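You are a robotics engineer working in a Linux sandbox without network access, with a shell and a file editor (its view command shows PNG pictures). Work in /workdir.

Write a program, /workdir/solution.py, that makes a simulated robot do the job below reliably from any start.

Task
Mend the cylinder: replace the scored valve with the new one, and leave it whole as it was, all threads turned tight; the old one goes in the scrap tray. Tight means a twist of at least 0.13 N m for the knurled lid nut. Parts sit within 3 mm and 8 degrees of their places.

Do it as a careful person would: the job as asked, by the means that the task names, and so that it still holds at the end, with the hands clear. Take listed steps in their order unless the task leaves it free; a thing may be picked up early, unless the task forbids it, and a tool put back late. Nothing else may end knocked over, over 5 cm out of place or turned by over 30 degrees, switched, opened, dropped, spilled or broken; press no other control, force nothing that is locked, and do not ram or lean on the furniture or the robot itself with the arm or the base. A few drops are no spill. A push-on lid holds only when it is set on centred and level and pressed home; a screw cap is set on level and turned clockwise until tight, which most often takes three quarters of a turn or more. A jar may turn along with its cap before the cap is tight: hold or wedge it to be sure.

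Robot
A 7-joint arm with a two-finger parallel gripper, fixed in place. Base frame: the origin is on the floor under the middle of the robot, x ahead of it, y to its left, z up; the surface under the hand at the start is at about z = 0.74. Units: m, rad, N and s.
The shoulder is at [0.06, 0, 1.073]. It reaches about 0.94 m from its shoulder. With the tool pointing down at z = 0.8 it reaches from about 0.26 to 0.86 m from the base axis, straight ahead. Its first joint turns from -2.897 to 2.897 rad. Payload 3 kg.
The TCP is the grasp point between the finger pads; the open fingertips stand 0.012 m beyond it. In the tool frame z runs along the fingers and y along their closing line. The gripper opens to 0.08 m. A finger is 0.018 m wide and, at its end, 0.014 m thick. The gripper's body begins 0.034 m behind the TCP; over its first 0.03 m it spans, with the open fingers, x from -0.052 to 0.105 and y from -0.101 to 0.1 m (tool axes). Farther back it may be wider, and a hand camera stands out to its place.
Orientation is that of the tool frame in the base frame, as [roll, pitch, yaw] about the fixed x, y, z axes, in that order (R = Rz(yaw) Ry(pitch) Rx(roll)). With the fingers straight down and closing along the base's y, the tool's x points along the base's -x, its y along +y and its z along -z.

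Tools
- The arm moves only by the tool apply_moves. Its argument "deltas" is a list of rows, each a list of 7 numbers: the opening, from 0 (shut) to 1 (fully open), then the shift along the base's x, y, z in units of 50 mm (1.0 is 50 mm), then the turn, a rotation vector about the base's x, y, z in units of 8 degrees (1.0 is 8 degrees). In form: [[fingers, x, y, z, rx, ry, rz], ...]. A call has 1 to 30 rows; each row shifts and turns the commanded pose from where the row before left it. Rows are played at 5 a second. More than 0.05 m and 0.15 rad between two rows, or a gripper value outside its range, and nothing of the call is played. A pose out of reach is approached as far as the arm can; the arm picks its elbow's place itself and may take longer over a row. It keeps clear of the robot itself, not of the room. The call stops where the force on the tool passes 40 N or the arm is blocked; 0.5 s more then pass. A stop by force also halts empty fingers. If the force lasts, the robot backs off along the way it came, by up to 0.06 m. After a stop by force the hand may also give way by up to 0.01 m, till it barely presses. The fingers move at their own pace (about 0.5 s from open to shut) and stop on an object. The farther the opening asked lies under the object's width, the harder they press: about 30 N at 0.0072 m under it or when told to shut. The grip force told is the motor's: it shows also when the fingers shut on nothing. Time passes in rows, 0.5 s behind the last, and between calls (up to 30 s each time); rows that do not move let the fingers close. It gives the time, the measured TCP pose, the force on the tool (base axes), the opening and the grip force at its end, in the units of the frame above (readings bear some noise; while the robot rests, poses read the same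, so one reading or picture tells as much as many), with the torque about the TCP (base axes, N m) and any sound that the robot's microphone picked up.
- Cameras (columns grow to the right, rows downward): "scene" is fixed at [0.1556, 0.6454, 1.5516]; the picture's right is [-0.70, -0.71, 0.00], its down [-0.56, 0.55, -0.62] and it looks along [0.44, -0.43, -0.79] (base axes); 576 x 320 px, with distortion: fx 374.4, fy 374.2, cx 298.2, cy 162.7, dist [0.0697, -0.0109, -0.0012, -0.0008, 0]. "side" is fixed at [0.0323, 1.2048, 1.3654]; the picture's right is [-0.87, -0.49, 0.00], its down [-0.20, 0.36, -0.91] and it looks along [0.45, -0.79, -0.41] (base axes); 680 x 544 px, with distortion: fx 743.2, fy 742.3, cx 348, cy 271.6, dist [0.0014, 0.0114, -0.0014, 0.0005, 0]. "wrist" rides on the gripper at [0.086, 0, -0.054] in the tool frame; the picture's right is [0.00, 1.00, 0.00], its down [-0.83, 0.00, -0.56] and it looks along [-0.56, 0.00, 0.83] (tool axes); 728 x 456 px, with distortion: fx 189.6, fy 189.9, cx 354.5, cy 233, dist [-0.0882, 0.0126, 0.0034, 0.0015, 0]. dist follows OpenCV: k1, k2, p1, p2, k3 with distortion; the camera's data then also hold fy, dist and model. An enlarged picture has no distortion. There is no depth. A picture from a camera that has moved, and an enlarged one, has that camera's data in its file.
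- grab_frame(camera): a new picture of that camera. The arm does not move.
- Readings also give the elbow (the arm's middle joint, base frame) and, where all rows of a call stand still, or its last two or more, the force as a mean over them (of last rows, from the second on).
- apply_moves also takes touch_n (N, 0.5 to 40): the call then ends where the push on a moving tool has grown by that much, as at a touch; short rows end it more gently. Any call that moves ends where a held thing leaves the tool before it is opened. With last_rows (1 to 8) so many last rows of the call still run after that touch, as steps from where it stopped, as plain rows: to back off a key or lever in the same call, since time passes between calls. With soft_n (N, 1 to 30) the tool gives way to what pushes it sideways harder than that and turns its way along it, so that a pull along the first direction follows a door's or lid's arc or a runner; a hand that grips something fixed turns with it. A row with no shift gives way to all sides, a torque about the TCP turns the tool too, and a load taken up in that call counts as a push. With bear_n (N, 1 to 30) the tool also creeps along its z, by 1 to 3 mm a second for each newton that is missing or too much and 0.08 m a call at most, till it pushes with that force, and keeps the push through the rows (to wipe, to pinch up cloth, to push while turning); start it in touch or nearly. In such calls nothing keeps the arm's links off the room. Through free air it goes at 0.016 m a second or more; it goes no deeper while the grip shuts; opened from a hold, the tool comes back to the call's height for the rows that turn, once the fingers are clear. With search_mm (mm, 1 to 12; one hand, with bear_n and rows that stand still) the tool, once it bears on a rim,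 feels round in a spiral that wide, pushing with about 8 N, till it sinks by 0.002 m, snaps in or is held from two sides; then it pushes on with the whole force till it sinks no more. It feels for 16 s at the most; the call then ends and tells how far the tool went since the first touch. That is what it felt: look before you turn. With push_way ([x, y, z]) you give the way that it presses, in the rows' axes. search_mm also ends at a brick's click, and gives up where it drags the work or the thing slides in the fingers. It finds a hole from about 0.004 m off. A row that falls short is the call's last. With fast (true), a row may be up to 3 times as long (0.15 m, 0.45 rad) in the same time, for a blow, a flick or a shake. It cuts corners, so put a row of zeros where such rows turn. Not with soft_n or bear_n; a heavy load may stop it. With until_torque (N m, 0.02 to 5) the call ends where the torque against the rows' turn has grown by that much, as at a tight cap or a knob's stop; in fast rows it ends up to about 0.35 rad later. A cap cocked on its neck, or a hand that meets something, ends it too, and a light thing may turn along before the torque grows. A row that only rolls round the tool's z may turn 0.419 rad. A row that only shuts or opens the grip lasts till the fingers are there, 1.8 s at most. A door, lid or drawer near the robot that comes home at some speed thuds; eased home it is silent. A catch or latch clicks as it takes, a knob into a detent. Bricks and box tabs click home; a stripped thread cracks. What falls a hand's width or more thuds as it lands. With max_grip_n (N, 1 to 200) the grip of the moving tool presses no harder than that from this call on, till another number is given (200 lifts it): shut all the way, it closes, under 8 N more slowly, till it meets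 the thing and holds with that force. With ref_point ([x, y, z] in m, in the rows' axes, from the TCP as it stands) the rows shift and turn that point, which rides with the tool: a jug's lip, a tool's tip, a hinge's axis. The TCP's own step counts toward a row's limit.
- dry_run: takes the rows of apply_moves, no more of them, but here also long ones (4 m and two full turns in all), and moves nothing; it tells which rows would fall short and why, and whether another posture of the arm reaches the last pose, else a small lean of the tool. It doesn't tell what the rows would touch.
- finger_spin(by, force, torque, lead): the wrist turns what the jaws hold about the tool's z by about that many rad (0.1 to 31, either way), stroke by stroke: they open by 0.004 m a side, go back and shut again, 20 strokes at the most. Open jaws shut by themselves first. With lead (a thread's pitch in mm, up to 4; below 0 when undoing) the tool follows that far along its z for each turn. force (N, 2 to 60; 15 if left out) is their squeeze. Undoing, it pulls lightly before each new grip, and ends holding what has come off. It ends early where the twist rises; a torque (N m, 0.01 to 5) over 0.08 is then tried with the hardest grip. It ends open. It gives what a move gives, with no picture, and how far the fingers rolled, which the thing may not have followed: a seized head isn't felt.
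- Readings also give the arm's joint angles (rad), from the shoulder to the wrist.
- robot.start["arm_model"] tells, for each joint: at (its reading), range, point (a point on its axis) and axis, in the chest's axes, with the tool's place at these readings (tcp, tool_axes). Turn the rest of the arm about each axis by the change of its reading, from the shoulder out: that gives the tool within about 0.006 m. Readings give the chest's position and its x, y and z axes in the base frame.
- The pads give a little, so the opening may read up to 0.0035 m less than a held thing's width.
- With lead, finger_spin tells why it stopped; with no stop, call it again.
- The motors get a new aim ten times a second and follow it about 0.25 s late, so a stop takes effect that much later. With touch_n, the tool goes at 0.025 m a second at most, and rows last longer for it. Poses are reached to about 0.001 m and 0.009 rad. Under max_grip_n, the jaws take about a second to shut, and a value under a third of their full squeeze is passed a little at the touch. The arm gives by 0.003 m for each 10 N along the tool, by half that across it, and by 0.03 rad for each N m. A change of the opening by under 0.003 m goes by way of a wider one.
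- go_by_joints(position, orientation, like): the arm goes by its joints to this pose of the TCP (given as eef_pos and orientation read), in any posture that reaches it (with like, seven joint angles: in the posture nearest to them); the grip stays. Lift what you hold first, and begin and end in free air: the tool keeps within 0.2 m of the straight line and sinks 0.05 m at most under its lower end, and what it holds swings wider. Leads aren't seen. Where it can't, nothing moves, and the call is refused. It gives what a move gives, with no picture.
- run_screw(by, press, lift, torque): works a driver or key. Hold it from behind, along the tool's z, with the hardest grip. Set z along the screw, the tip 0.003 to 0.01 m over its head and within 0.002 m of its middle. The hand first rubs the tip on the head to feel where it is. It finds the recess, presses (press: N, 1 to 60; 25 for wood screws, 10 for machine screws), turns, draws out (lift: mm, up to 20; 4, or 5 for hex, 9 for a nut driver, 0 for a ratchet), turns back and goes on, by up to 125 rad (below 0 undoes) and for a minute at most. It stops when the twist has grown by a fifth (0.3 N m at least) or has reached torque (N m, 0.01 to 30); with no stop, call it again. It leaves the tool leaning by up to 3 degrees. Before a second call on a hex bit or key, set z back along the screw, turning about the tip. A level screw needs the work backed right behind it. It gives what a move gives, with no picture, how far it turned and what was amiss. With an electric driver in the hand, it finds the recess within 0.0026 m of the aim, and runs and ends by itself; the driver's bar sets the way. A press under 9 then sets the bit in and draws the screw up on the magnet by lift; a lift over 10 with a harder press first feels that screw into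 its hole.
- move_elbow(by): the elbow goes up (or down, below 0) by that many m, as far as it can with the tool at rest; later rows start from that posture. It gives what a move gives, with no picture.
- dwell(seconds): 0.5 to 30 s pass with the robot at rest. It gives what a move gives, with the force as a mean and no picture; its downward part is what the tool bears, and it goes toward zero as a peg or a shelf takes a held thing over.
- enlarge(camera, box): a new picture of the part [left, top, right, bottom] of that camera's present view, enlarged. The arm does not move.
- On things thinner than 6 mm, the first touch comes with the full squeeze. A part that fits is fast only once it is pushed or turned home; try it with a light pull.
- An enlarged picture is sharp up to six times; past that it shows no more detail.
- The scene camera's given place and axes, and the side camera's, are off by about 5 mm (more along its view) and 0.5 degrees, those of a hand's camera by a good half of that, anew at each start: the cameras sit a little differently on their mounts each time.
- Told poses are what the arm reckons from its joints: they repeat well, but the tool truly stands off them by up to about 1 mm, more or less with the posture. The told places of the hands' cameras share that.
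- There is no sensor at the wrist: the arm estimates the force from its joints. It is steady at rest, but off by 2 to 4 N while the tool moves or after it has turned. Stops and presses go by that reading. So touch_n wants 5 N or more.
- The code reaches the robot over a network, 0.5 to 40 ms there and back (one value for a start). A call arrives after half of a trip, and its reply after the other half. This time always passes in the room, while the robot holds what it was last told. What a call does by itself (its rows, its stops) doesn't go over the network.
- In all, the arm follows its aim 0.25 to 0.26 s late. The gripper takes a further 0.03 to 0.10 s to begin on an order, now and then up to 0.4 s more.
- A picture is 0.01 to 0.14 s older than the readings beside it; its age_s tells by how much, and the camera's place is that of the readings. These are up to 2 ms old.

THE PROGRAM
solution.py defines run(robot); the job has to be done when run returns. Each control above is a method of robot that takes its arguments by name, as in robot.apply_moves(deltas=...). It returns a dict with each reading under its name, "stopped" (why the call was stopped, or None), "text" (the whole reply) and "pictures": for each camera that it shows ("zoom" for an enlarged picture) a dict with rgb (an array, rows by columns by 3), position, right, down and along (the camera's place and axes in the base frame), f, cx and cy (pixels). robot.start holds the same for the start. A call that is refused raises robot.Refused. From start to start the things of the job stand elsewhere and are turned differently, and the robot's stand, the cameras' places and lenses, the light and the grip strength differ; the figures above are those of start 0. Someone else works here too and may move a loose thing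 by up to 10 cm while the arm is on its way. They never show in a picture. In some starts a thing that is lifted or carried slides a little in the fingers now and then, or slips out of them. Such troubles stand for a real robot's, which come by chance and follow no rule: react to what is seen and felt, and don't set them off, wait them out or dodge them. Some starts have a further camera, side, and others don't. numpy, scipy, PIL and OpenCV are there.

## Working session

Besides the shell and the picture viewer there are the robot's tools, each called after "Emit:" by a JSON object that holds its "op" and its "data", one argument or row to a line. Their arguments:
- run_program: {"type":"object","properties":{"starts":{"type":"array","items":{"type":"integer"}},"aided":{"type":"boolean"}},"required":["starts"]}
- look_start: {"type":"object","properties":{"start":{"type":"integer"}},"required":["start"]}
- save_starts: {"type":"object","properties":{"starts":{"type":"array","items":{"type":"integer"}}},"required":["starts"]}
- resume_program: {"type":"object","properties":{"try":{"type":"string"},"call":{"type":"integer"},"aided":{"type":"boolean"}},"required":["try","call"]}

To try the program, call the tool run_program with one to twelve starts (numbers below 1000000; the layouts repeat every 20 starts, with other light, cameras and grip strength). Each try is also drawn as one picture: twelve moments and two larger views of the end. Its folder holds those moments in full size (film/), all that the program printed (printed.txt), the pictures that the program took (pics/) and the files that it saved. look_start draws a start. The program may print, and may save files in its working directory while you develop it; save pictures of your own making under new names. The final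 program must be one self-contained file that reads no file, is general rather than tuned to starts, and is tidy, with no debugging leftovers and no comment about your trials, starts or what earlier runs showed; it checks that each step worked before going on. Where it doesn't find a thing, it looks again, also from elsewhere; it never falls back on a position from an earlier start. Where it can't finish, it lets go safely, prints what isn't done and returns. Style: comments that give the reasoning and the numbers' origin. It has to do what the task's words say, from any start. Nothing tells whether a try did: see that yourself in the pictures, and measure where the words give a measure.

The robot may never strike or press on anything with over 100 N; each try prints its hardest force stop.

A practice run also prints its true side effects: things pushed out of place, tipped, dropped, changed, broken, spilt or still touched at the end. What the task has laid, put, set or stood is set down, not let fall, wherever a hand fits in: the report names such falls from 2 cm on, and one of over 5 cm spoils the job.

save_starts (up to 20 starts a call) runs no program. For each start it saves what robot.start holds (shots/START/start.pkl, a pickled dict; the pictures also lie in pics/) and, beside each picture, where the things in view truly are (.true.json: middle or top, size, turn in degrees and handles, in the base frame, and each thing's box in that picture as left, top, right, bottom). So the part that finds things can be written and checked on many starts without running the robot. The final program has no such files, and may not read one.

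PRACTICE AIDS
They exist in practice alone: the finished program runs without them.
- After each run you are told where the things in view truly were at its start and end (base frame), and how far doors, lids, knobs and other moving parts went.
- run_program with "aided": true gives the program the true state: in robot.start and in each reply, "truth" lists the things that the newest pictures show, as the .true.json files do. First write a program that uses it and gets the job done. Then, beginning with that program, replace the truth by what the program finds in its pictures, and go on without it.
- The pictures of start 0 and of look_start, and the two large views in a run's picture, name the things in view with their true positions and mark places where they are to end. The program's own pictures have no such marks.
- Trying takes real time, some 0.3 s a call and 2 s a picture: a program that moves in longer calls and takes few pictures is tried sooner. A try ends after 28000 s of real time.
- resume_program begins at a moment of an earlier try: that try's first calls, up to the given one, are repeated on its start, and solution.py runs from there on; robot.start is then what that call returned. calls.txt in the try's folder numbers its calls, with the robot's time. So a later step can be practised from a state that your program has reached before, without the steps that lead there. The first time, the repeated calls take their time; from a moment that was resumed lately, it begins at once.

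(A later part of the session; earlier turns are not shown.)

View /workdir/tmp/scenes0.png

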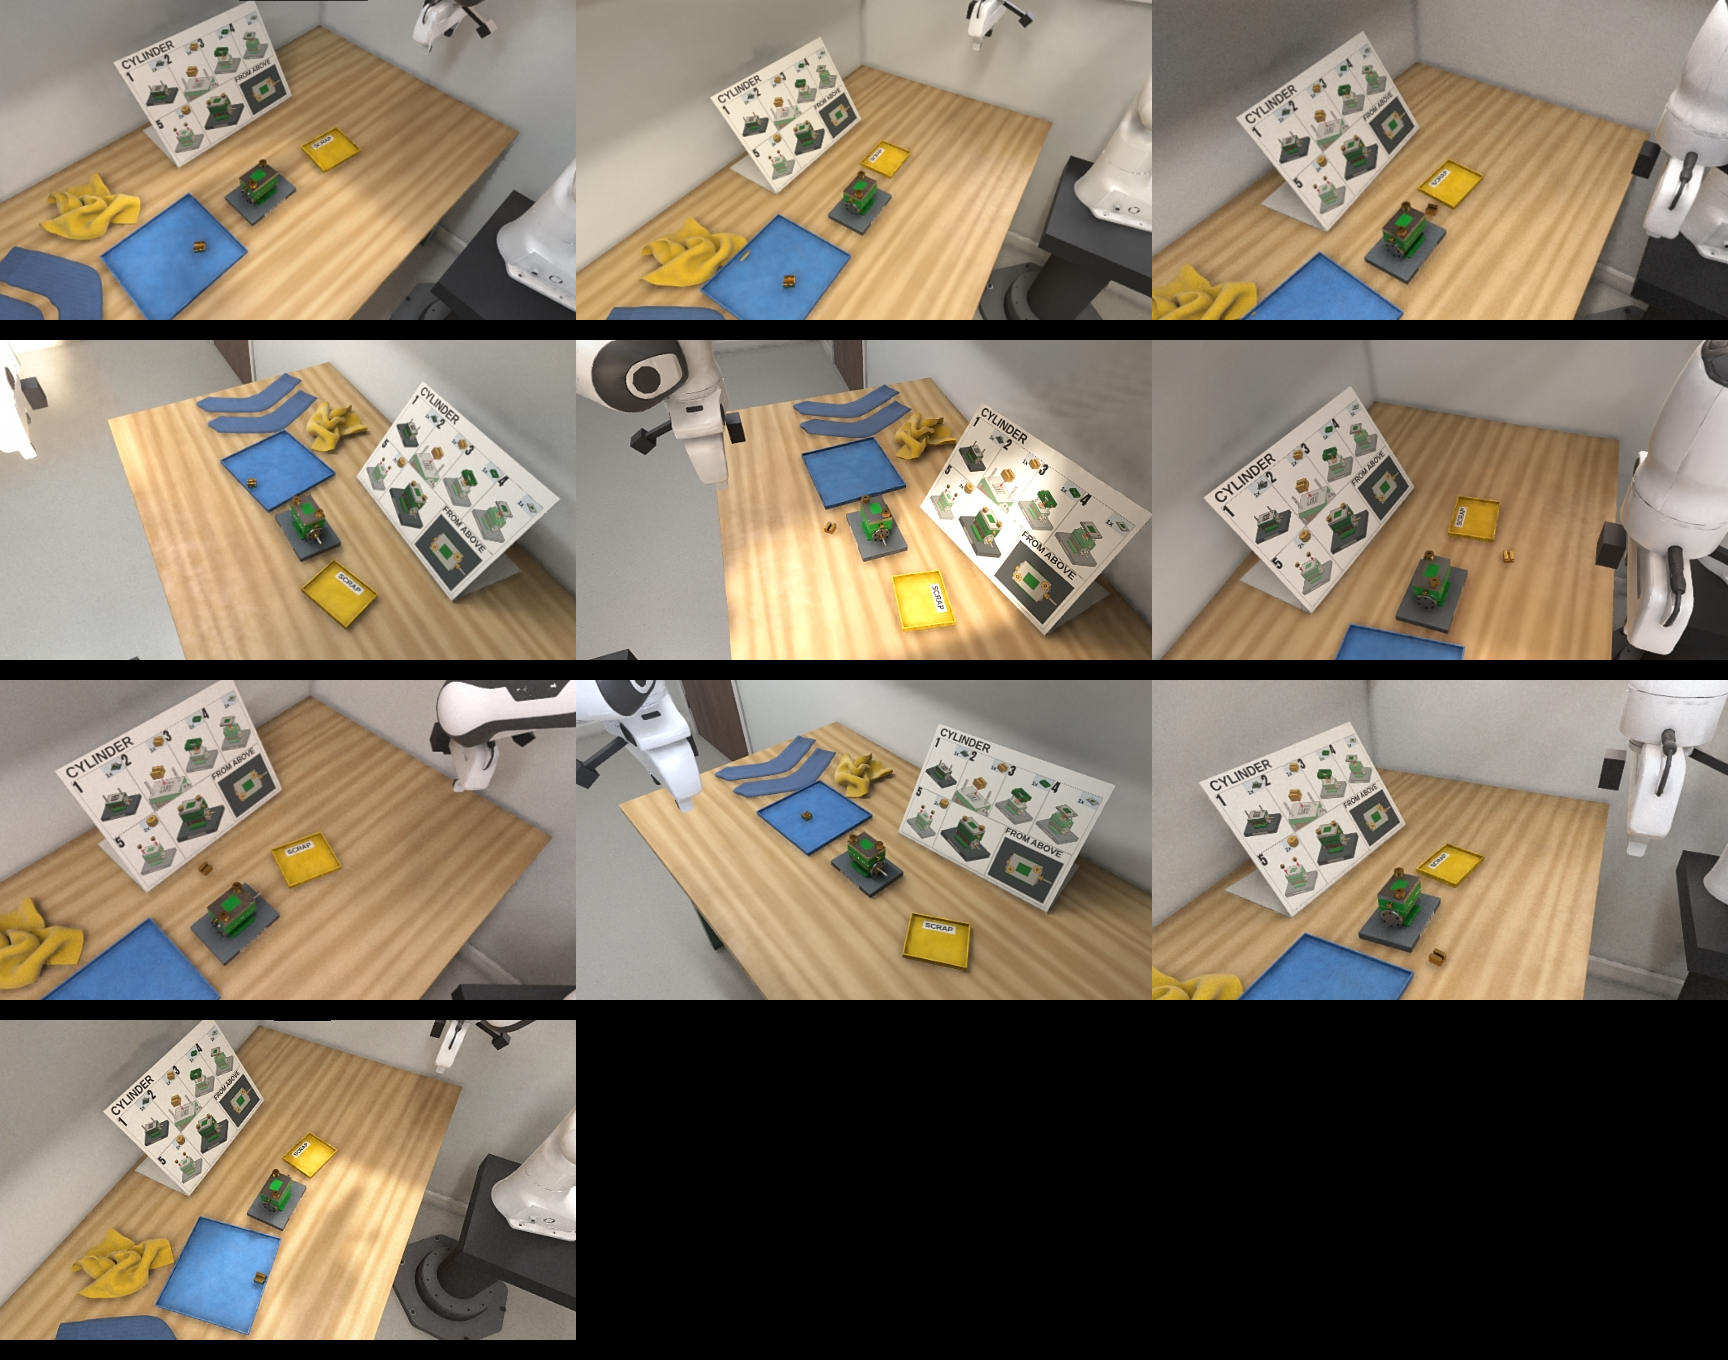

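View /workdir/tmp/scenes1.png

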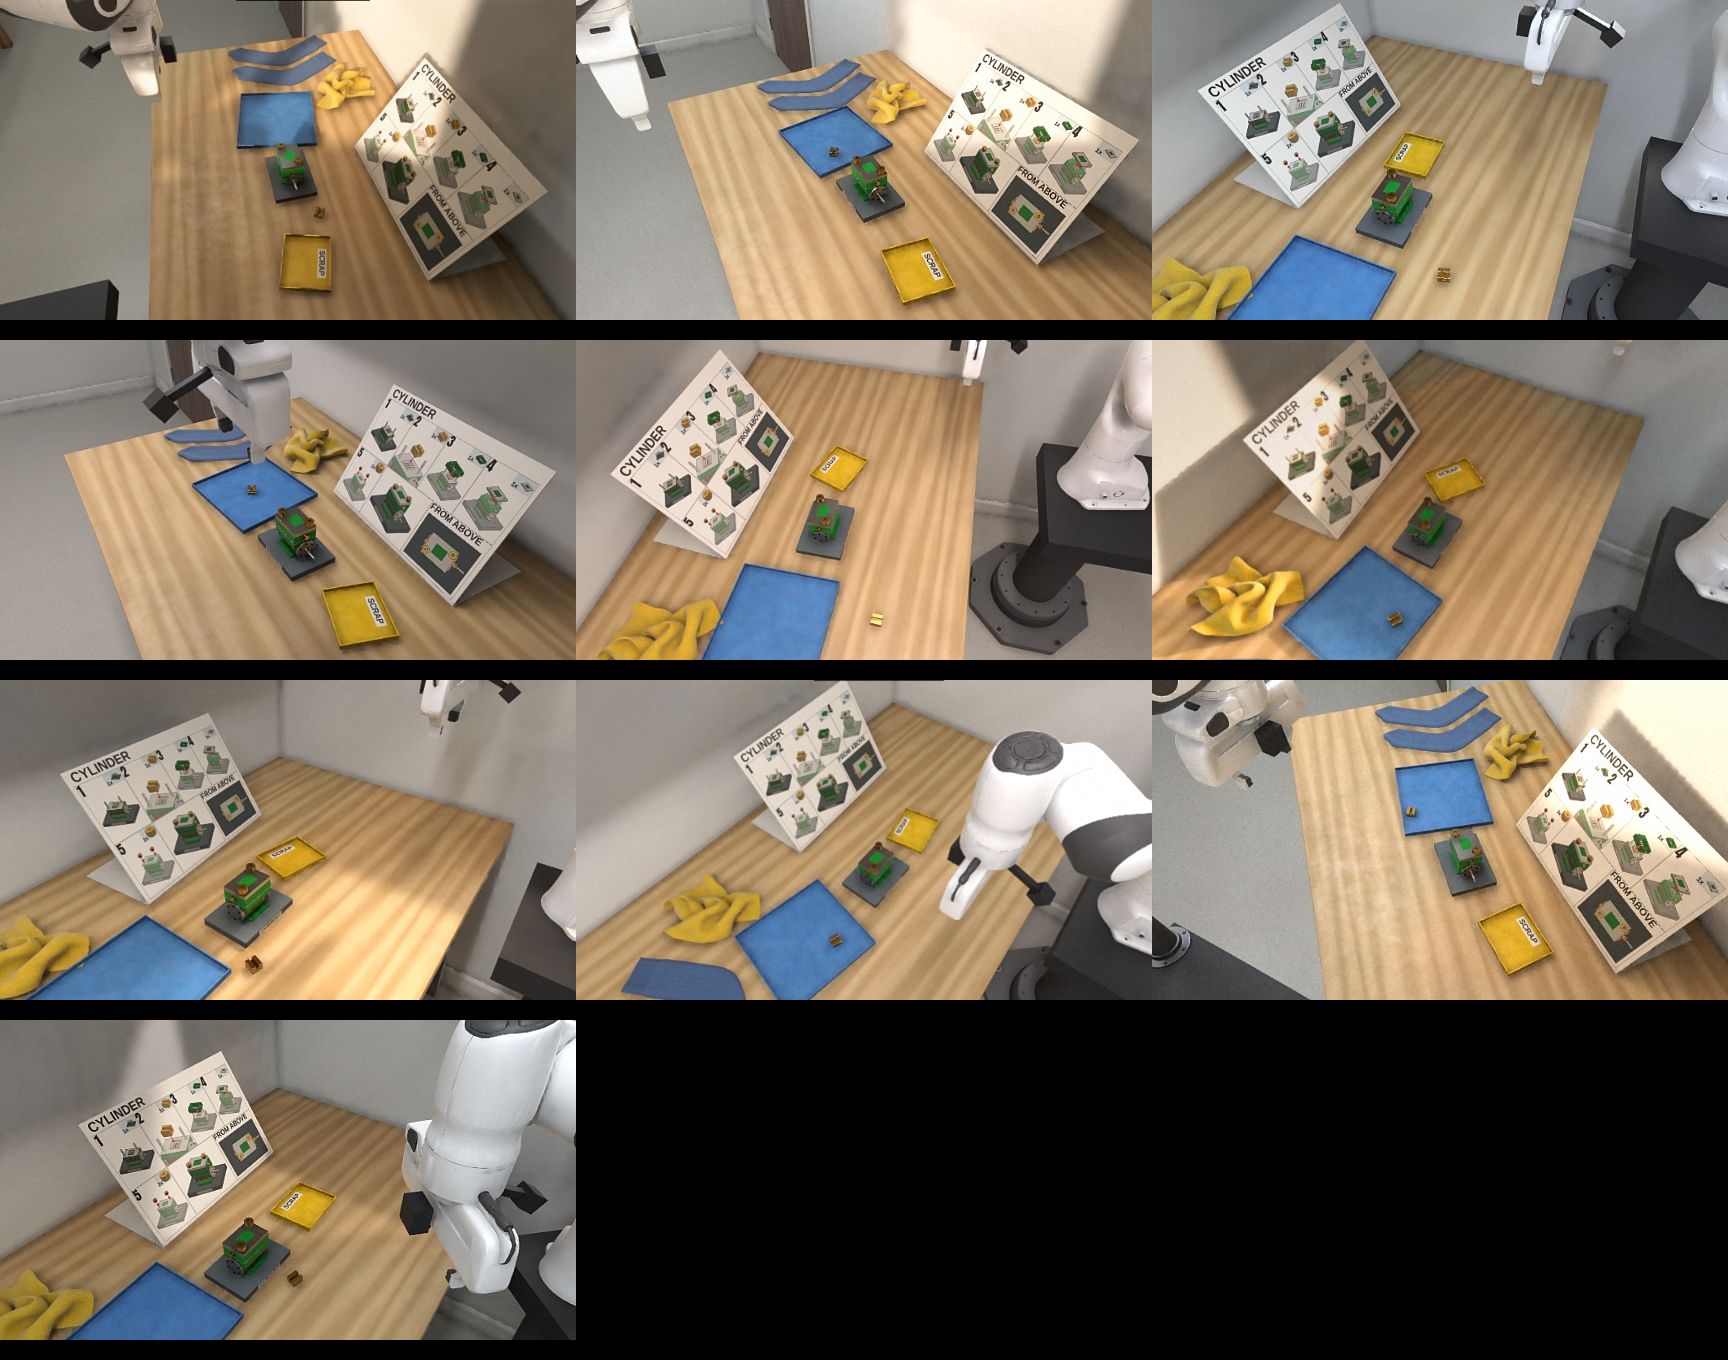

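```bash
cd /workdir; python3 -c "
import json
for s in range(20):
    seen={}
    for c in ['scene','side','wrist']:
        for t in json.load(open(f'shots/{s}/pics/000_{c}.true.json'))['things']:
            t.pop('box',None)
            seen[json.dumps(t)]=t
    print('START',s)
    for t in seen.values(): print('  ',*t.values())
"
```

```text
START 0
   new valve [0.591, 0.543, 0.751] [0.024, 0.022, 0.015] -131.0 0 [0.744, 0.759]
   green valve chest [0.605, 0.345, 0.811] [0.09, 0.054, 0.018] -90.0 0 [0.802, 0.82]
   valve chest lid [0.605, 0.345, 0.824] [0.076, 0.054, 0.008] -90.0 0 [0.82, 0.828]
   knurled lid nut [0.62, 0.316, 0.834] [0.019, 0.019, 0.013] -90.0 0 [0.828, 0.841]
   knurled lid nut [0.59, 0.374, 0.834] [0.019, 0.019, 0.013] -90.0 0 [0.828, 0.841]
   scrap tray [0.582, 0.105, 0.744] [0.122, 0.102] -99.0
   scrap tray [0.582, 0.105, 0.746] [0.13, 0.11, 0.013] -99.0 0 [0.74, 0.753]
START 1
   new valve [0.619, 0.662, 0.753] [0.024, 0.022, 0.015] 35.0 1 [0.745, 0.761]
   green valve chest [0.605, 0.395, 0.811] [0.09, 0.054, 0.018] -90.0 0 [0.802, 0.82]
   valve chest lid [0.605, 0.395, 0.824] [0.076, 0.054, 0.008] -90.0 0 [0.82, 0.828]
   knurled lid nut [0.62, 0.366, 0.834] [0.019, 0.019, 0.013] -90.0 0 [0.828, 0.841]
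   knurled lid nut [0.59, 0.424, 0.834] [0.019, 0.019, 0.013] -90.0 0 [0.828, 0.841]
   scrap tray [0.644, 0.193, 0.744] [0.122, 0.102] -91.0
   scrap tray [0.644, 0.193, 0.746] [0.13, 0.11, 0.013] -91.0 0 [0.74, 0.753]
START 2
   new valve [0.614, 0.282, 0.747] [0.024, 0.022, 0.015] 12.0 0 [0.74, 0.755]
   green valve chest [0.605, 0.395, 0.811] [0.09, 0.054, 0.018] -90.0 0 [0.802, 0.82]
   valve chest lid [0.605, 0.395, 0.824] [0.076, 0.054, 0.008] -90.0 0 [0.82, 0.828]
   knurled lid nut [0.62, 0.366, 0.834] [0.019, 0.019, 0.013] -90.0 0 [0.828, 0.841]
   knurled lid nut [0.59, 0.424, 0.834] [0.019, 0.019, 0.013] -90.0 0 [0.828, 0.841]
   scrap tray [0.621, 0.183, 0.744] [0.122, 0.102] -95.0
START 3
   new valve [0.543, 0.554, 0.751] [0.024, 0.022, 0.015] -23.0 0 [0.744, 0.759]
   green valve chest [0.605, 0.345, 0.811] [0.09, 0.054, 0.018] -90.0 0 [0.802, 0.82]
   valve chest lid [0.605, 0.345, 0.824] [0.076, 0.054, 0.008] -90.0 0 [0.82, 0.828]
   knurled lid nut [0.62, 0.316, 0.834] [0.019, 0.019, 0.013] -90.0 0 [0.828, 0.841]
   knurled lid nut [0.59, 0.374, 0.834] [0.019, 0.019, 0.013] -90.0 0 [0.828, 0.841]
   scrap tray [0.59, 0.158, 0.744] [0.122, 0.102] -71.0
START 4
   new valve [0.603, 0.393, 0.747] [0.024, 0.022, 0.015] 49.0 0 [0.74, 0.755]
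   green valve chest [0.705, 0.345, 0.811] [0.09, 0.054, 0.018] -90.0 0 [0.802, 0.82]
   valve chest lid [0.705, 0.345, 0.824] [0.076, 0.054, 0.008] -90.0 0 [0.82, 0.828]
   knurled lid nut [0.72, 0.316, 0.834] [0.019, 0.019, 0.013] -90.0 0 [0.828, 0.841]
   knurled lid nut [0.69, 0.374, 0.834] [0.019, 0.019, 0.013] -90.0 0 [0.828, 0.841]
   scrap tray [0.738, 0.133, 0.744] [0.122, 0.102] -100.0
   lagged steam cylinder [0.705, 0.345, 0.789] [0.15, 0.11, 0.098] -90.0 0 [0.74, 0.838]
START 5
   new valve [0.524, 0.152, 0.747] [0.024, 0.022, 0.015] -71.0 0 [0.74, 0.755]
   green valve chest [0.655, 0.295, 0.811] [0.09, 0.054, 0.018] -90.0 0 [0.802, 0.82]
   valve chest lid [0.655, 0.295, 0.824] [0.076, 0.054, 0.008] -90.0 0 [0.82, 0.828]
   knurled lid nut [0.67, 0.266, 0.834] [0.019, 0.019, 0.013] -90.0 0 [0.828, 0.841]
   knurled lid nut [0.64, 0.324, 0.834] [0.019, 0.019, 0.013] -90.0 0 [0.828, 0.841]
   scrap tray [0.627, 0.057, 0.744] [0.122, 0.102] -85.0
START 6
   new valve [0.68, -0.386, 0.747] [0.024, 0.022, 0.015] 51.0 0 [0.74, 0.755]
   green valve chest [0.601, -0.255, 0.811] [0.09, 0.054, 0.018] -135.0 0 [0.802, 0.82]
   valve chest lid [0.601, -0.255, 0.824] [0.076, 0.054, 0.008] -135.0 0 [0.82, 0.828]
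   knurled lid nut [0.591, -0.286, 0.834] [0.019, 0.019, 0.013] -135.0 0 [0.828, 0.841]
   knurled lid nut [0.611, -0.224, 0.834] [0.019, 0.019, 0.013] -135.0 0 [0.828, 0.841]
   scrap tray [0.453, -0.413, 0.744] [0.122, 0.102] -156.0
   scrap tray [0.453, -0.413, 0.746] [0.13, 0.11, 0.013] -156.0 0 [0.74, 0.753]
START 7
   new valve [0.661, 0.559, 0.751] [0.024, 0.022, 0.015] -86.0 0 [0.744, 0.759]
   green valve chest [0.655, 0.295, 0.811] [0.09, 0.054, 0.018] -90.0 0 [0.802, 0.82]
   valve chest lid [0.655, 0.295, 0.824] [0.076, 0.054, 0.008] -90.0 0 [0.82, 0.828]
   knurled lid nut [0.67, 0.266, 0.834] [0.019, 0.019, 0.013] -90.0 0 [0.828, 0.841]
   knurled lid nut [0.64, 0.324, 0.834] [0.019, 0.019, 0.013] -90.0 0 [0.828, 0.841]
   scrap tray [0.628, 0.038, 0.744] [0.122, 0.102] -55.0
START 8
   new valve [0.599, 0.417, 0.747] [0.024, 0.022, 0.015] -13.0 0 [0.74, 0.755]
   green valve chest [0.705, 0.345, 0.811] [0.09, 0.054, 0.018] -90.0 0 [0.802, 0.82]
   valve chest lid [0.705, 0.345, 0.824] [0.076, 0.054, 0.008] -90.0 0 [0.82, 0.828]
   knurled lid nut [0.72, 0.316, 0.834] [0.019, 0.019, 0.013] -90.0 0 [0.828, 0.841]
   knurled lid nut [0.69, 0.374, 0.834] [0.019, 0.019, 0.013] -90.0 0 [0.828, 0.841]
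   scrap tray [0.677, 0.137, 0.744] [0.122, 0.102] -102.0
START 9
   new valve [0.59, 0.508, 0.751] [0.024, 0.022, 0.015] 5.0 0 [0.744, 0.759]
   green valve chest [0.655, 0.295, 0.811] [0.09, 0.054, 0.018] -90.0 0 [0.802, 0.82]
   valve chest lid [0.655, 0.295, 0.824] [0.076, 0.054, 0.008] -90.0 0 [0.82, 0.828]
   knurled lid nut [0.67, 0.266, 0.834] [0.019, 0.019, 0.013] -90.0 0 [0.828, 0.841]
   knurled lid nut [0.64, 0.324, 0.834] [0.019, 0.019, 0.013] -90.0 0 [0.828, 0.841]
   scrap tray [0.641, 0.111, 0.744] [0.122, 0.102] -104.0
   scrap tray [0.641, 0.111, 0.746] [0.13, 0.11, 0.013] -104.0 0 [0.74, 0.753]
START 10
   new valve [0.648, 0.263, 0.747] [0.024, 0.022, 0.015] -123.0 0 [0.74, 0.755]
   green valve chest [0.605, 0.395, 0.811] [0.09, 0.054, 0.018] -90.0 0 [0.802, 0.82]
   valve chest lid [0.605, 0.395, 0.824] [0.076, 0.054, 0.008] -90.0 0 [0.82, 0.828]
   knurled lid nut [0.62, 0.366, 0.834] [0.019, 0.019, 0.013] -90.0 0 [0.828, 0.841]
   knurled lid nut [0.59, 0.424, 0.834] [0.019, 0.019, 0.013] -90.0 0 [0.828, 0.841]
   scrap tray [0.583, 0.146, 0.744] [0.122, 0.102] -108.0
   lagged steam cylinder [0.605, 0.395, 0.789] [0.15, 0.11, 0.098] -90.0 0 [0.74, 0.838]
START 11
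   new valve [0.694, 0.577, 0.751] [0.024, 0.022, 0.015] -124.0 0 [0.744, 0.759]
   green valve chest [0.705, 0.395, 0.811] [0.09, 0.054, 0.018] -90.0 0 [0.802, 0.82]
   valve chest lid [0.705, 0.395, 0.824] [0.076, 0.054, 0.008] -90.0 0 [0.82, 0.828]
   knurled lid nut [0.72, 0.366, 0.834] [0.019, 0.019, 0.013] -90.0 0 [0.828, 0.841]
   knurled lid nut [0.69, 0.424, 0.834] [0.019, 0.019, 0.013] -90.0 0 [0.828, 0.841]
   scrap tray [0.684, 0.155, 0.744] [0.122, 0.102] -100.0
START 12
   new valve [0.498, 0.446, 0.747] [0.024, 0.022, 0.015] -162.0 0 [0.74, 0.755]
   green valve chest [0.655, 0.345, 0.811] [0.09, 0.054, 0.018] -90.0 0 [0.802, 0.82]
   valve chest lid [0.655, 0.345, 0.824] [0.076, 0.054, 0.008] -90.0 0 [0.82, 0.828]
   knurled lid nut [0.67, 0.316, 0.834] [0.019, 0.019, 0.013] -90.0 0 [0.828, 0.841]
   knurled lid nut [0.64, 0.374, 0.834] [0.019, 0.019, 0.013] -90.0 0 [0.828, 0.841]
   scrap tray [0.694, 0.164, 0.744] [0.122, 0.102] -88.0
   lagged steam cylinder [0.655, 0.345, 0.789] [0.15, 0.11, 0.098] -90.0 0 [0.74, 0.838]
   scrap tray [0.694, 0.164, 0.746] [0.13, 0.11, 0.013] -88.0 0 [0.74, 0.753]
START 13
   new valve [0.619, 0.533, 0.751] [0.024, 0.022, 0.015] -115.0 0 [0.744, 0.759]
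   green valve chest [0.605, 0.295, 0.811] [0.09, 0.054, 0.018] -90.0 0 [0.802, 0.82]
   valve chest lid [0.605, 0.295, 0.824] [0.076, 0.054, 0.008] -90.0 0 [0.82, 0.828]
   knurled lid nut [0.62, 0.266, 0.834] [0.019, 0.019, 0.013] -90.0 0 [0.828, 0.841]
   knurled lid nut [0.59, 0.324, 0.834] [0.019, 0.019, 0.013] -90.0 0 [0.828, 0.841]
   scrap tray [0.615, 0.086, 0.744] [0.122, 0.102] -110.0
   lagged steam cylinder [0.605, 0.295, 0.789] [0.15, 0.11, 0.098] -90.0 0 [0.74, 0.838]
   scrap tray [0.615, 0.086, 0.746] [0.13, 0.11, 0.013] -110.0 0 [0.74, 0.753]
START 14
   new valve [0.536, 0.496, 0.747] [0.024, 0.022, 0.015] -2.0 0 [0.74, 0.755]
   green valve chest [0.705, 0.295, 0.811] [0.09, 0.054, 0.018] -90.0 0 [0.802, 0.82]
   valve chest lid [0.705, 0.295, 0.824] [0.076, 0.054, 0.008] -90.0 0 [0.82, 0.828]
   knurled lid nut [0.72, 0.266, 0.834] [0.019, 0.019, 0.013] -90.0 0 [0.828, 0.841]
   knurled lid nut [0.69, 0.324, 0.834] [0.019, 0.019, 0.013] -90.0 0 [0.828, 0.841]
   scrap tray [0.723, 0.091, 0.744] [0.122, 0.102] -110.0
   scrap tray [0.723, 0.091, 0.746] [0.13, 0.11, 0.013] -110.0 0 [0.74, 0.753]
START 15
   new valve [0.605, 0.461, 0.751] [0.024, 0.022, 0.015] 58.0 0 [0.744, 0.759]
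   green valve chest [0.655, 0.245, 0.811] [0.09, 0.054, 0.018] -90.0 0 [0.802, 0.82]
   valve chest lid [0.655, 0.245, 0.824] [0.076, 0.054, 0.008] -90.0 0 [0.82, 0.828]
   knurled lid nut [0.67, 0.216, 0.834] [0.019, 0.019, 0.013] -90.0 0 [0.828, 0.841]
   knurled lid nut [0.64, 0.274, 0.834] [0.019, 0.019, 0.013] -90.0 0 [0.828, 0.841]
   scrap tray [0.685, 0.06, 0.744] [0.122, 0.102] -125.0
START 16
   new valve [0.511, 0.493, 0.747] [0.024, 0.022, 0.015] -16.0 0 [0.74, 0.755]
   green valve chest [0.605, 0.395, 0.811] [0.09, 0.054, 0.018] -90.0 0 [0.802, 0.82]
   valve chest lid [0.605, 0.395, 0.824] [0.076, 0.054, 0.008] -90.0 0 [0.82, 0.828]
   knurled lid nut [0.62, 0.366, 0.834] [0.019, 0.019, 0.013] -90.0 0 [0.828, 0.841]
   knurled lid nut [0.59, 0.424, 0.834] [0.019, 0.019, 0.013] -90.0 0 [0.828, 0.841]
   scrap tray [0.645, 0.196, 0.744] [0.122, 0.102] -105.0
START 17
   new valve [0.569, 0.496, 0.751] [0.024, 0.022, 0.015] 66.0 0 [0.744, 0.759]
   green valve chest [0.605, 0.295, 0.811] [0.09, 0.054, 0.018] -90.0 0 [0.802, 0.82]
   valve chest lid [0.605, 0.295, 0.824] [0.076, 0.054, 0.008] -90.0 0 [0.82, 0.828]
   knurled lid nut [0.62, 0.266, 0.834] [0.019, 0.019, 0.013] -90.0 0 [0.828, 0.841]
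   knurled lid nut [0.59, 0.324, 0.834] [0.019, 0.019, 0.013] -90.0 0 [0.828, 0.841]
   scrap tray [0.616, 0.107, 0.744] [0.122, 0.102] -80.0
   lagged steam cylinder [0.605, 0.295, 0.789] [0.15, 0.11, 0.098] -90.0 0 [0.74, 0.838]
   shallow blue tray [0.629, 0.536, 0.746] [0.24, 0.23, 0.013] -101.0 0 [0.74, 0.753]
START 18
   new valve [0.096, 0.715, 0.751] [0.024, 0.022, 0.015] 109.0 0 [0.744, 0.759]
   green valve chest [0.29, 0.636, 0.811] [0.09, 0.054, 0.018] -45.0 0 [0.802, 0.82]
   valve chest lid [0.29, 0.636, 0.824] [0.076, 0.054, 0.008] -45.0 0 [0.82, 0.828]
   knurled lid nut [0.321, 0.626, 0.834] [0.019, 0.019, 0.013] -45.0 0 [0.828, 0.841]
   knurled lid nut [0.259, 0.646, 0.834] [0.019, 0.019, 0.013] -45.0 0 [0.828, 0.841]
   scrap tray [0.468, 0.518, 0.744] [0.122, 0.102] -37.0
START 19
   new valve [0.618, -0.092, 0.747] [0.024, 0.022, 0.015] 31.0 0 [0.74, 0.755]
   green valve chest [0.707, -0.148, 0.811] [0.09, 0.054, 0.018] -135.0 0 [0.802, 0.82]
   valve chest lid [0.707, -0.148, 0.824] [0.076, 0.054, 0.008] -135.0 0 [0.82, 0.828]
   knurled lid nut [0.697, -0.18, 0.834] [0.019, 0.019, 0.013] -135.0 0 [0.828, 0.841]
   knurled lid nut [0.717, -0.117, 0.834] [0.019, 0.019, 0.013] -135.0 0 [0.828, 0.841]
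   scrap tray [0.56, -0.305, 0.744] [0.122, 0.102] -132.0
```

```bash
cd /workdir; cat > solution.py <<'EOF'
import numpy as np, pickle
from scipy.spatial.transform import Rotation as Rot
def Rdown(yaw):
    return Rot.from_euler('z',yaw).as_matrix()@np.diag([-1.,1,-1])
class A:
    def __init__(s,robot):
        s.r=robot; s.last=robot.start
        s.p=np.array(s.last['eef_pos']); s.R=Rot.from_euler('xyz',s.last['orientation']).as_matrix(); s.g=1
    def go(s,p,R,**kw):
        d=np.array(p)-s.p; rv=Rot.from_matrix(R@s.R.T).as_rotvec()
        n=int(max(np.linalg.norm(d)/0.04,np.linalg.norm(rv)/0.13))+1
        rows=[[s.g,*(d/n/0.05),*(rv/n/np.radians(8))]]*n
        s.last=s.r.apply_moves(deltas=[list(map(float,r)) for r in rows],**kw); s.p=np.array(p); s.R=R
        print(s.last['text']); print({k:v for k,v in s.last.items() if k not in('pictures','text')}, list(s.last['pictures']))
def run(robot):
    print([m for m in dir(robot) if not m.startswith('_')])
    r=robot.enlarge(camera='side',box=[60,125,300,350]); print(r['text']); print({k:(v if k!='rgb' else v.shape) for k,v in r['pictures']['zoom'].items()})
    robot.enlarge(camera='side',box=[240,285,360,395])
    a=A(robot)
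    a.go([0.60,0.345,0.98],Rdown(0))
    r=robot.grab_frame(camera='wrist'); print(r['text'])
    a.go([0.62,0.345,0.88],Rdown(0))
    robot.grab_frame(camera='wrist')
    r=robot.enlarge(camera='wrist',box=[274,100,434,260]); print(r['text']); print({k:(v if k!='rgb' else v.shape) for k,v in r['pictures']['zoom'].items()})
    a.go([0.60,0.345,0.98],Rdown(0))
    R=Rot.from_euler('y',-0.5).as_matrix()@Rdown(0)
    a.go([0.68,0.345,0.98],R)
    robot.grab_frame(camera='wrist')
    robot.enlarge(camera='wrist',box=[200,100,520,360])
EOF
```

```text
(no output)
```

Emit:
{"op": "run_program", "data": {
  "starts": [0],
  "aided": true
}}

```text
start 0: the program ran to its end; ended at 7 s after 11 calls; force stops 0; side effects: none; picture: runs/002_start0/film.png
truly, at the start (base frame, m): new valve middle [0.591, 0.543, 0.751], turned -131.0 degrees; green valve chest middle [0.605, 0.345, 0.811], turned -90.0 degrees; valve chest lid middle [0.605, 0.345, 0.824], turned -90.0 degrees; knurled lid nut middle [0.62, 0.316, 0.834], turned -90.0 degrees; knurled lid nut middle [0.59, 0.374, 0.834], turned -90.0 degrees; scrap tray top [0.582, 0.105, 0.744], turned -99.0 degrees; scrap tray middle [0.582, 0.105, 0.746], turned -99.0 degrees
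truly, at the end (base frame, m): new valve middle [0.591, 0.543, 0.751], turned -131.0 degrees; green valve chest middle [0.605, 0.345, 0.811], turned -90.0 degrees; valve chest lid middle [0.605, 0.345, 0.824], turned -90.0 degrees; knurled lid nut middle [0.62, 0.316, 0.834], turned -90.0 degrees; knurled lid nut middle [0.59, 0.374, 0.834], turned -90.0 degrees; scrap tray top [0.582, 0.105, 0.744], turned -99.0 degrees; lagged steam cylinder middle [0.605, 0.345, 0.789], turned -90.0 degrees; valve chest leaflet middle [0.922, 0.235, 0.873], turned -91.0 degrees; shallow blue tray middle [0.619, 0.592, 0.746], turned -89.0 degrees; scrap tray middle [0.582, 0.105, 0.746], turned -99.0 degrees; yellow duster middle [0.862, 0.674, 0.759], its own corners [[0.954, 0.737, 0.755], [0.947, 0.63, 0.743], [0.754, 0.615, 0.745], [0.903, 0.775, 0.755]], 30% lying open
p_force: 0.0
joint angles: [0.597, 0.422, -0.084, 1.868, -0.476, 0.464, 0.92]
elbow: [0.2332, 0.109, 1.3281]
joints allow a turn about the tool's z of: [2.094, -4.887]
chest position: [0.0001, 0.0, 1.0731]
chest axes: [[1.0, 0.0, 0.0001], [0.0, 1.0, 0.0], [-0.0001, 0.0, 1.0]]
{'stopped': None, 't': 6.7, 'eef_pos': [0.6797, 0.3448, 0.9814], 'orientation': [3.136, 0.496, 3.136], 'wrist_force': [0.1, 0.4, 0.9], 'ft_torque': [-0.32, 0.17, -0.12], 'grip_width': 0.0799, 'grasp_force': 0.0, 'joint angles': [0.597, 0.422, -0.084, 1.868, -0.476, 0.464, 0.92], 'elbow': [0.2332, 0.109, 1.3281], "joints allow a turn about the tool's z of": [2.094, -4.887], 'chest position': [0.0001, 0.0, 1.0731], 'chest axes': [[1.0, 0.0, 0.0001], [0.0, 1.0, 0.0], [-0.0001, 0.0, 1.0]], 'truth': [{'name': 'new valve', 'centre': [0.591, 0.543, 0.751], 'size': [0.024, 0.022, 0.015], 'yaw': -131.0, 'tilt': 0, 'foot_top_z': [0.744, 0.759]}, {'name':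 'green valve chest', 'centre': [0.605, 0.345, 0.811], 'size': [0.09, 0.054, 0.018], 'yaw': -90.0, 'tilt': 0, 'foot_top_z': [0.802, 0.82]}, {'name': 'valve chest lid', 'centre': [0.605, 0.345, 0.824], 'size': [0.076, 0.054, 0.008], 'yaw': -90.0, 'tilt': 0, 'foot_top_z': [0.82, 0.828]}, {'name': 'knurled lid nut', 'centre': [0.62, 0.316, 0.834], 'size': [0.019, 0.019, 0.013], 'yaw': -90.0, 'tilt': 0, 'foot_top_z': [0.828, 0.841]}, {'name': 'knurled lid nut', 'centre': [0.59, 0.374, 0.834], 'size': [0.019, 0.019, 0.013], 'yaw': -90.0, 'tilt': 0, 'foot_top_z': [0.828, 0.841]}, {'name': 'scrap tray', 'top': [0.582, 0.105, 0.744], 'size': [0.122, 0.102], 'yaw': -99.0}, {'name': 'lagged steam cylinder', 'centre': [0.605, 0.345, 0.789], 'size': [0.15, 0.11, 0.098], 'yaw': -90.0, 'tilt': 0, 'foot_top_z': [0.74, 0.838]}, {'name': 'valve chest leaflet', 'centre': [0.922, 0.235, 0.873], 'size': [0.42, 0.193, 0.265], 'yaw': -91.0, 'tilt': 0, 'foot_top_z': [0.74, 1.005]}, {'name': 'shallow blue tray', 'centre': [0.619, 0.592, 0.746], 'size': [0.24, 0.23, 0.013], 'yaw': -89.0, 'tilt': 0, 'foot_top_z': [0.74, 0.753]}, {'name': 'scrap tray', 'centre': [0.582, 0.105, 0.746], 'size': [0.13, 0.11, 0.013], 'yaw': -99.0, 'tilt': 0, 'foot_top_z': [0.74, 0.753]}, {'name': 'yellow duster', 'centre': [0.862, 0.674, 0.759], 'corners': [[0.785, 0.699, 0.747], [0.796, 0.578, 0.753], [0.947, 0.61, 0.759], [0.903, 0.775, 0.755]], 'top_z': 0.796, 'own_corners': [[0.954, 0.737, 0.755], [0.947, 0.63, 0.743], [0.754, 0.615, 0.745], [0.903, 0.775, 0.755]], 'lies_open': 0.3}]} []
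```

```bash
cd /workdir; ls runs/002_start0 runs/002_start0/*/; cut -c1-700 runs/002_start0/printed.txt | head -90; cat runs/002_start0/calls.txt | cut -c1-200
```

```text
runs/002_start0:
calls.txt
film
film.png
pics
printed.txt
solution.py

runs/002_start0/film/:
00_0s.png
01_0s.png
02_0s.png
03_5s.png
04_5s.png
05_5s.png
06_5s.png
07_5s.png
08_5s.png
09_7s.png
10_7s.png
11_7s.png

runs/002_start0/pics/:
000_scene.json
000_scene.png
000_side.json
000_side.png
000_wrist.json
000_wrist.png
001_zoom.json
001_zoom.png
002_zoom.json
002_zoom.png
004_wrist.json
004_wrist.png
006_wrist.json
006_wrist.png
007_zoom.json
007_zoom.png
011_wrist.json
011_wrist.png
012_zoom.json
012_zoom.png
['Refused', 'start']
2.42 times; it has an f, cx and cy of its own
{'position': array([0.0323, 1.2048, 1.3654]), 'right': array([-0.8701, -0.4929,  0.    ]), 'down': array([-0.2013,  0.3554, -0.9128]), 'along': array([ 0.45  , -0.7942, -0.4084]), 'f': 1798.7, 'cx': 746.6, 'cy': 354.7, 'age_s': 0.029, 'rgb': (545, 680, 3)}
t: 3.1
eef_pos: [0.5996, 0.3455, 0.9805]
orientation: [-3.138, -0.002, 3.14]
wrist_force: [-0.3, -0.1, 0.5]
ft_torque: [-0.23, -0.04, 0.03]
grip_width: 0.0799
grasp_force: 0.0
joint angles: [0.471, 0.37, 0.11, 1.808, -0.051, 0.97, 0.604]
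elbow: [0.226, 0.095, 1.338]
joints allow a turn about the tool's z of: [1.571, -4.712]
chest position: [0.0002, 0.0, 1.0731]
chest axes: [[1.0, 0.0, 0.0], [0.0, 1.0, 0.0], [0.0, 0.0, 1.0]]
{'stopped': None, 't': 3.1, 'eef_pos': [0.5996, 0.3455, 0.9805], 'orientation': [-3.138, -0.002, 3.14], 'wrist_force': [-0.3, -0.1, 0.5], 'ft_torque': [-0.23, -0.04, 0.03], 'grip_width': 0.0799, 'grasp_force': 0.0, 'joint angles': [0.471, 0.37, 0.11, 1.808, -0.051, 0.97, 0.604], 'elbow': [0.226, 0.095, 1.338], "joints allow a turn about the tool's z of": [1.571, -4.712], 'chest position': [0.0002, 0.0, 1.0731], 'chest axes': [[1.0, 0.0, 0.0], [0.0, 1.0, 0.0], [0.0, 0.0, 1.0]], 'truth': [{'name': 'new valve', 'centre': [0.591, 0.543, 0.751], 'size': [0.024, 0.022, 0.015], 'yaw': -131.0, 'tilt': 0, 'foot_top_z': [0.744, 0.759]}, {'name': 'green valve chest', 'centre': [0.605, 0.345, 0.811], 's
taken
t: 4.3
eef_pos: [0.6203, 0.345, 0.8807]
orientation: [-3.141, -0.002, -3.141]
wrist_force: [0.8, 1.8, 0.9]
ft_torque: [-0.35, 0.07, 0.01]
grip_width: 0.0799
grasp_force: 0.1
joint angles: [0.466, 0.562, 0.094, 1.784, -0.07, 0.801, 0.595]
elbow: [0.269, 0.114, 1.2971]
joints allow a turn about the tool's z of: [2.094, -4.712]
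chest position: [0.0002, 0.0, 1.0731]
chest axes: [[1.0, 0.0, 0.0], [0.0, 1.0, 0.0], [0.0, 0.0, 1.0]]
{'stopped': None, 't': 4.3, 'eef_pos': [0.6203, 0.345, 0.8807], 'orientation': [-3.141, -0.002, -3.141], 'wrist_force': [0.8, 1.8, 0.9], 'ft_torque': [-0.35, 0.07, 0.01], 'grip_width': 0.0799, 'grasp_force': 0.1, 'joint angles': [0.466, 0.562, 0.094, 1.784, -0.07, 0.801, 0.595], 'elbow': [0.269, 0.114, 1.2971], "joints allow a turn about the tool's z of": [2.094, -4.712], 'chest position': [0.0002, 0.0, 1.0731], 'chest axes': [[1.0, 0.0, 0.0], [0.0, 1.0, 0.0], [0.0, 0.0, 1.0]], 'truth': [{'name': 'new valve', 'centre': [0.591, 0.543, 0.751], 'size': [0.024, 0.022, 0.015], 'yaw': -131.0, 'tilt': 0, 'foot_top_z': [0.744, 0.759]}, {'name': 'green valve chest', 'centre': [0.605, 0.345, 0.811], '
2.66 times; it has an f, cx and cy of its own
{'position': array([0.5337, 0.3448, 0.9349]), 'right': array([ 3.0e-04,  1.0e+00, -1.2e-03]), 'down': array([8.286e-01, 4.000e-04, 5.599e-01]), 'along': array([ 0.5599, -0.0013, -0.8286]), 'f': 505.0, 'cx': 366.4, 'cy': 380.5, 'age_s': 0.043, 'rgb': (453, 728, 3)}
t: 5.4
eef_pos: [0.5999, 0.3445, 0.9806]
orientation: [-3.141, 0.0, -3.141]
wrist_force: [-0.2, 1.3, -0.3]
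ft_torque: [-0.25, 0.01, 0.0]
grip_width: 0.0799
grasp_force: 0.1
joint angles: [0.466, 0.367, 0.112, 1.813, -0.049, 0.963, 0.6]
elbow: [0.225, 0.0939, 1.3392]
joints allow a turn about the tool's z of: [1.571, -4.712]
chest position: [0.0003, 0.0001, 1.0731]
chest axes: [[1.0, 0.0, -0.0002], [0.0, 1.0, -0.0001], [0.0002, 0.0001, 1.0]]
{'stopped': None, 't': 5.4, 'eef_pos': [0.5999, 0.3445, 0.9806], 'orientation': [-3.141, 0.0, -3.141], 'wrist_force': [-0.2, 1.3, -0.3], 'ft_torque': [-0.25, 0.01, 0.0], 'grip_width': 0.0799, 'grasp_force': 0.1, 'joint angles': [0.466, 0.367, 0.112, 1.813, -0.049, 0.963, 0.6], 'elbow': [0.225, 0.0939, 1.3392], "joints allow a turn about the tool's z of": [1.571, -4.712], 'chest position': [0.0003, 0.0001, 1.0731], 'chest axes': [[1.0, 0.0, -0.0002], [0.0, 1.0, -0.0001], [0.0002, 0.0001, 1.0]], 'truth': [{'name': 'new valve', 'centre': [0.591, 0.543, 0.751], 'size': [0.024, 0.022, 0.015], 'yaw': -131.0, 'tilt': 0, 'foot_top_z': [0.744, 0.759]}, {'name': 'green valve chest', 'centre': [0.605, 
t: 6.7
eef_pos: [0.6797, 0.3448, 0.9814]
orientation: [3.136, 0.496, 3.136]
wrist_force: [0.1, 0.4, 0.9]
ft_torque: [-0.32, 0.17, -0.12]
grip_width: 0.0799
grasp_force: 0.0
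joint angles: [0.597, 0.422, -0.084, 1.868, -0.476, 0.464, 0.92]
elbow: [0.2332, 0.109, 1.3281]
joints allow a turn about the tool's z of: [2.094, -4.887]
chest position: [0.0001, 0.0, 1.0731]
chest axes: [[1.0, 0.0, 0.0001], [0.0, 1.0, 0.0], [-0.0001, 0.0, 1.0]]
{'stopped': None, 't': 6.7, 'eef_pos': [0.6797, 0.3448, 0.9814], 'orientation': [3.136, 0.496, 3.136], 'wrist_force': [0.1, 0.4, 0.9], 'ft_torque': [-0.32, 0.17, -0.12], 'grip_width': 0.0799, 'grasp_force': 0.0, 'joint angles': [0.597, 0.422, -0.084, 1.868, -0.476, 0.464, 0.92], 'elbow': [0.2332, 0.109, 1.3281], "joints allow a turn about the tool's z of": [2.094, -4.887], 'chest position': [0.0001, 0.0, 1.0731], 'chest axes': [[1.0, 0.0, 0.0001], [0.0, 1.0, 0.0], [-0.0001, 0.0, 1.0]], 'truth': [{'name': 'new valve', 'centre': [0.591, 0.543, 0.751], 'size': [0.024, 0.022, 0.015], 'yaw': -131.0, 'tilt': 0, 'foot_top_z': [0.744, 0.759]}, {'name': 'green valve chest', 'centre': [0.605, 0.345, 0
1 0.0 s enlarge
2 0.0 s enlarge
3 3.1 s apply_moves
4 3.1 s grab_frame
5 4.3 s apply_moves
6 4.3 s grab_frame
7 4.3 s enlarge
8 5.4 s apply_moves
9 6.7 s apply_moves
10 6.7 s grab_frame
11 6.7 s enlarge
```

View /workdir/runs/002_start0/pics/001_zoom.png

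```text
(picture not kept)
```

View /workdir/runs/002_start0/pics/002_zoom.png

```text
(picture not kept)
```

View /workdir/runs/002_start0/pics/006_wrist.png

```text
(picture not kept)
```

View /workdir/runs/002_start0/pics/007_zoom.png

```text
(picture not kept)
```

View /workdir/runs/002_start0/pics/012_zoom.png

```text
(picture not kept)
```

```bash
cd /workdir; cat > tmp/base.py <<'EOF'
import numpy as np, pickle
from scipy.spatial.transform import Rotation as Rot
def Rdown(yaw):
    return Rot.from_euler('z',yaw).as_matrix()@np.diag([-1.,1,-1])
def brief(tag,r):
    skip=('t:','eef_pos','orientation','wrist_force','ft_torque','grip_width','grasp_force','joint','elbow','chest')
    extra=[l for l in r['text'].split('\n') if not l.startswith(skip)]
    print(tag,'t',r['t'],r['eef_pos'],r['orientation'],'F',r['wrist_force'],'T',r['ft_torque'],'w',r['grip_width'],r['grasp_force'],'stop',r['stopped'],extra)
def truth(r,names=('nut','valve')):
    for t in r.get('truth',[]):
        if any(n in t['name'] for n in names) and 'leaflet' not in t['name']: print('    ',*t.values())
class A:
    def __init__(s,robot):
        s.r=robot; s.last=robot.start; s.sync(); s.g=1; s.n=0
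    def sync(s):
        s.p=np.array(s.last['eef_pos']); s.R=Rot.from_euler('xyz',s.last['orientation']).as_matrix()
    def go(s,p=None,R=None,g=None,step=0.04,tail=0,**kw):
        s.sync()
        if g is not None: s.g=g
        p=s.p if p is None else p; R=s.R if R is None else R
        d=np.array(p)-s.p; rv=Rot.from_matrix(R@s.R.T).as_rotvec()
        n=int(max(np.linalg.norm(d)/step,np.linalg.norm(rv)/0.13))+1
        rows=[[s.g,*(d/n/0.05),*(rv/n/np.radians(8))]]*n+[[s.g,0,0,0,0,0,0]]*tail
        s.last=s.r.apply_moves(deltas=[list(map(float,r)) for r in rows],**kw)
        brief('go %s'%np.round(p,4),s.last)
    def still(s,n=1,g=None,**kw):
        if g is not None: s.g=g
        s.last=s.r.apply_moves(deltas=[[s.g,0,0,0,0,0,0]]*n,**kw); brief('still',s.last)
    def call(s,name,**kw):
        s.last=getattr(s.r,name)(**kw); brief(name,s.last); return s.last
    def zoom(s,cam,P,half):
        c=s.r.start['pictures'][cam] if cam!='wrist' else s.r.grab_frame(camera='wrist')['pictures']['wrist']
        d=np.array(P)-c['position']; z=d@c['along']; u=c['cx']+c['f']*(d@c['right'])/z; v=c['cy']+c['f']*(d@c['down'])/z
        h=c['f']*half/z; w=h*c['rgb'].shape[1]/c['rgb'].shape[0]
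        r=s.r.enlarge(camera=cam,box=[int(u-w),int(v-h),int(u+w),int(v+h)]); print('zoom',r['text']); truth(r); return r
EOF
cat tmp/base.py > solution.py; cat >> solution.py <<'EOF'
def run(robot):
    robot.enlarge(camera='side',box=[125,165,205,255])
    robot.enlarge(camera='side',box=[175,150,260,230])
    a=A(robot)
    a.go([0.60,0.543,0.98],Rdown(0))
    a.go([0.63,0.543,0.80],Rdown(0))
    a.zoom('wrist',[0.591,0.543,0.751],0.03)
    a.zoom('side',[0.591,0.543,0.751],0.03)
    a.go([0.60,0.543,0.9],Rdown(0))
    a.go([0.59,0.374,0.9],Rdown(0),g=0.5)
    a.go([0.59,0.374,0.843],Rdown(0),step=0.01)
    a.zoom('side',[0.59,0.374,0.84],0.06)
    a.zoom('wrist',[0.59,0.374,0.84],0.04)
    a.call('finger_spin',by=-31,force=40,lead=-1.0,torque=0.6)
    a.zoom('side',[0.59,0.374,0.84],0.06)
    a.zoom('wrist',[0.59,0.374,0.84],0.04)
EOF
```

```text
(no output)
```

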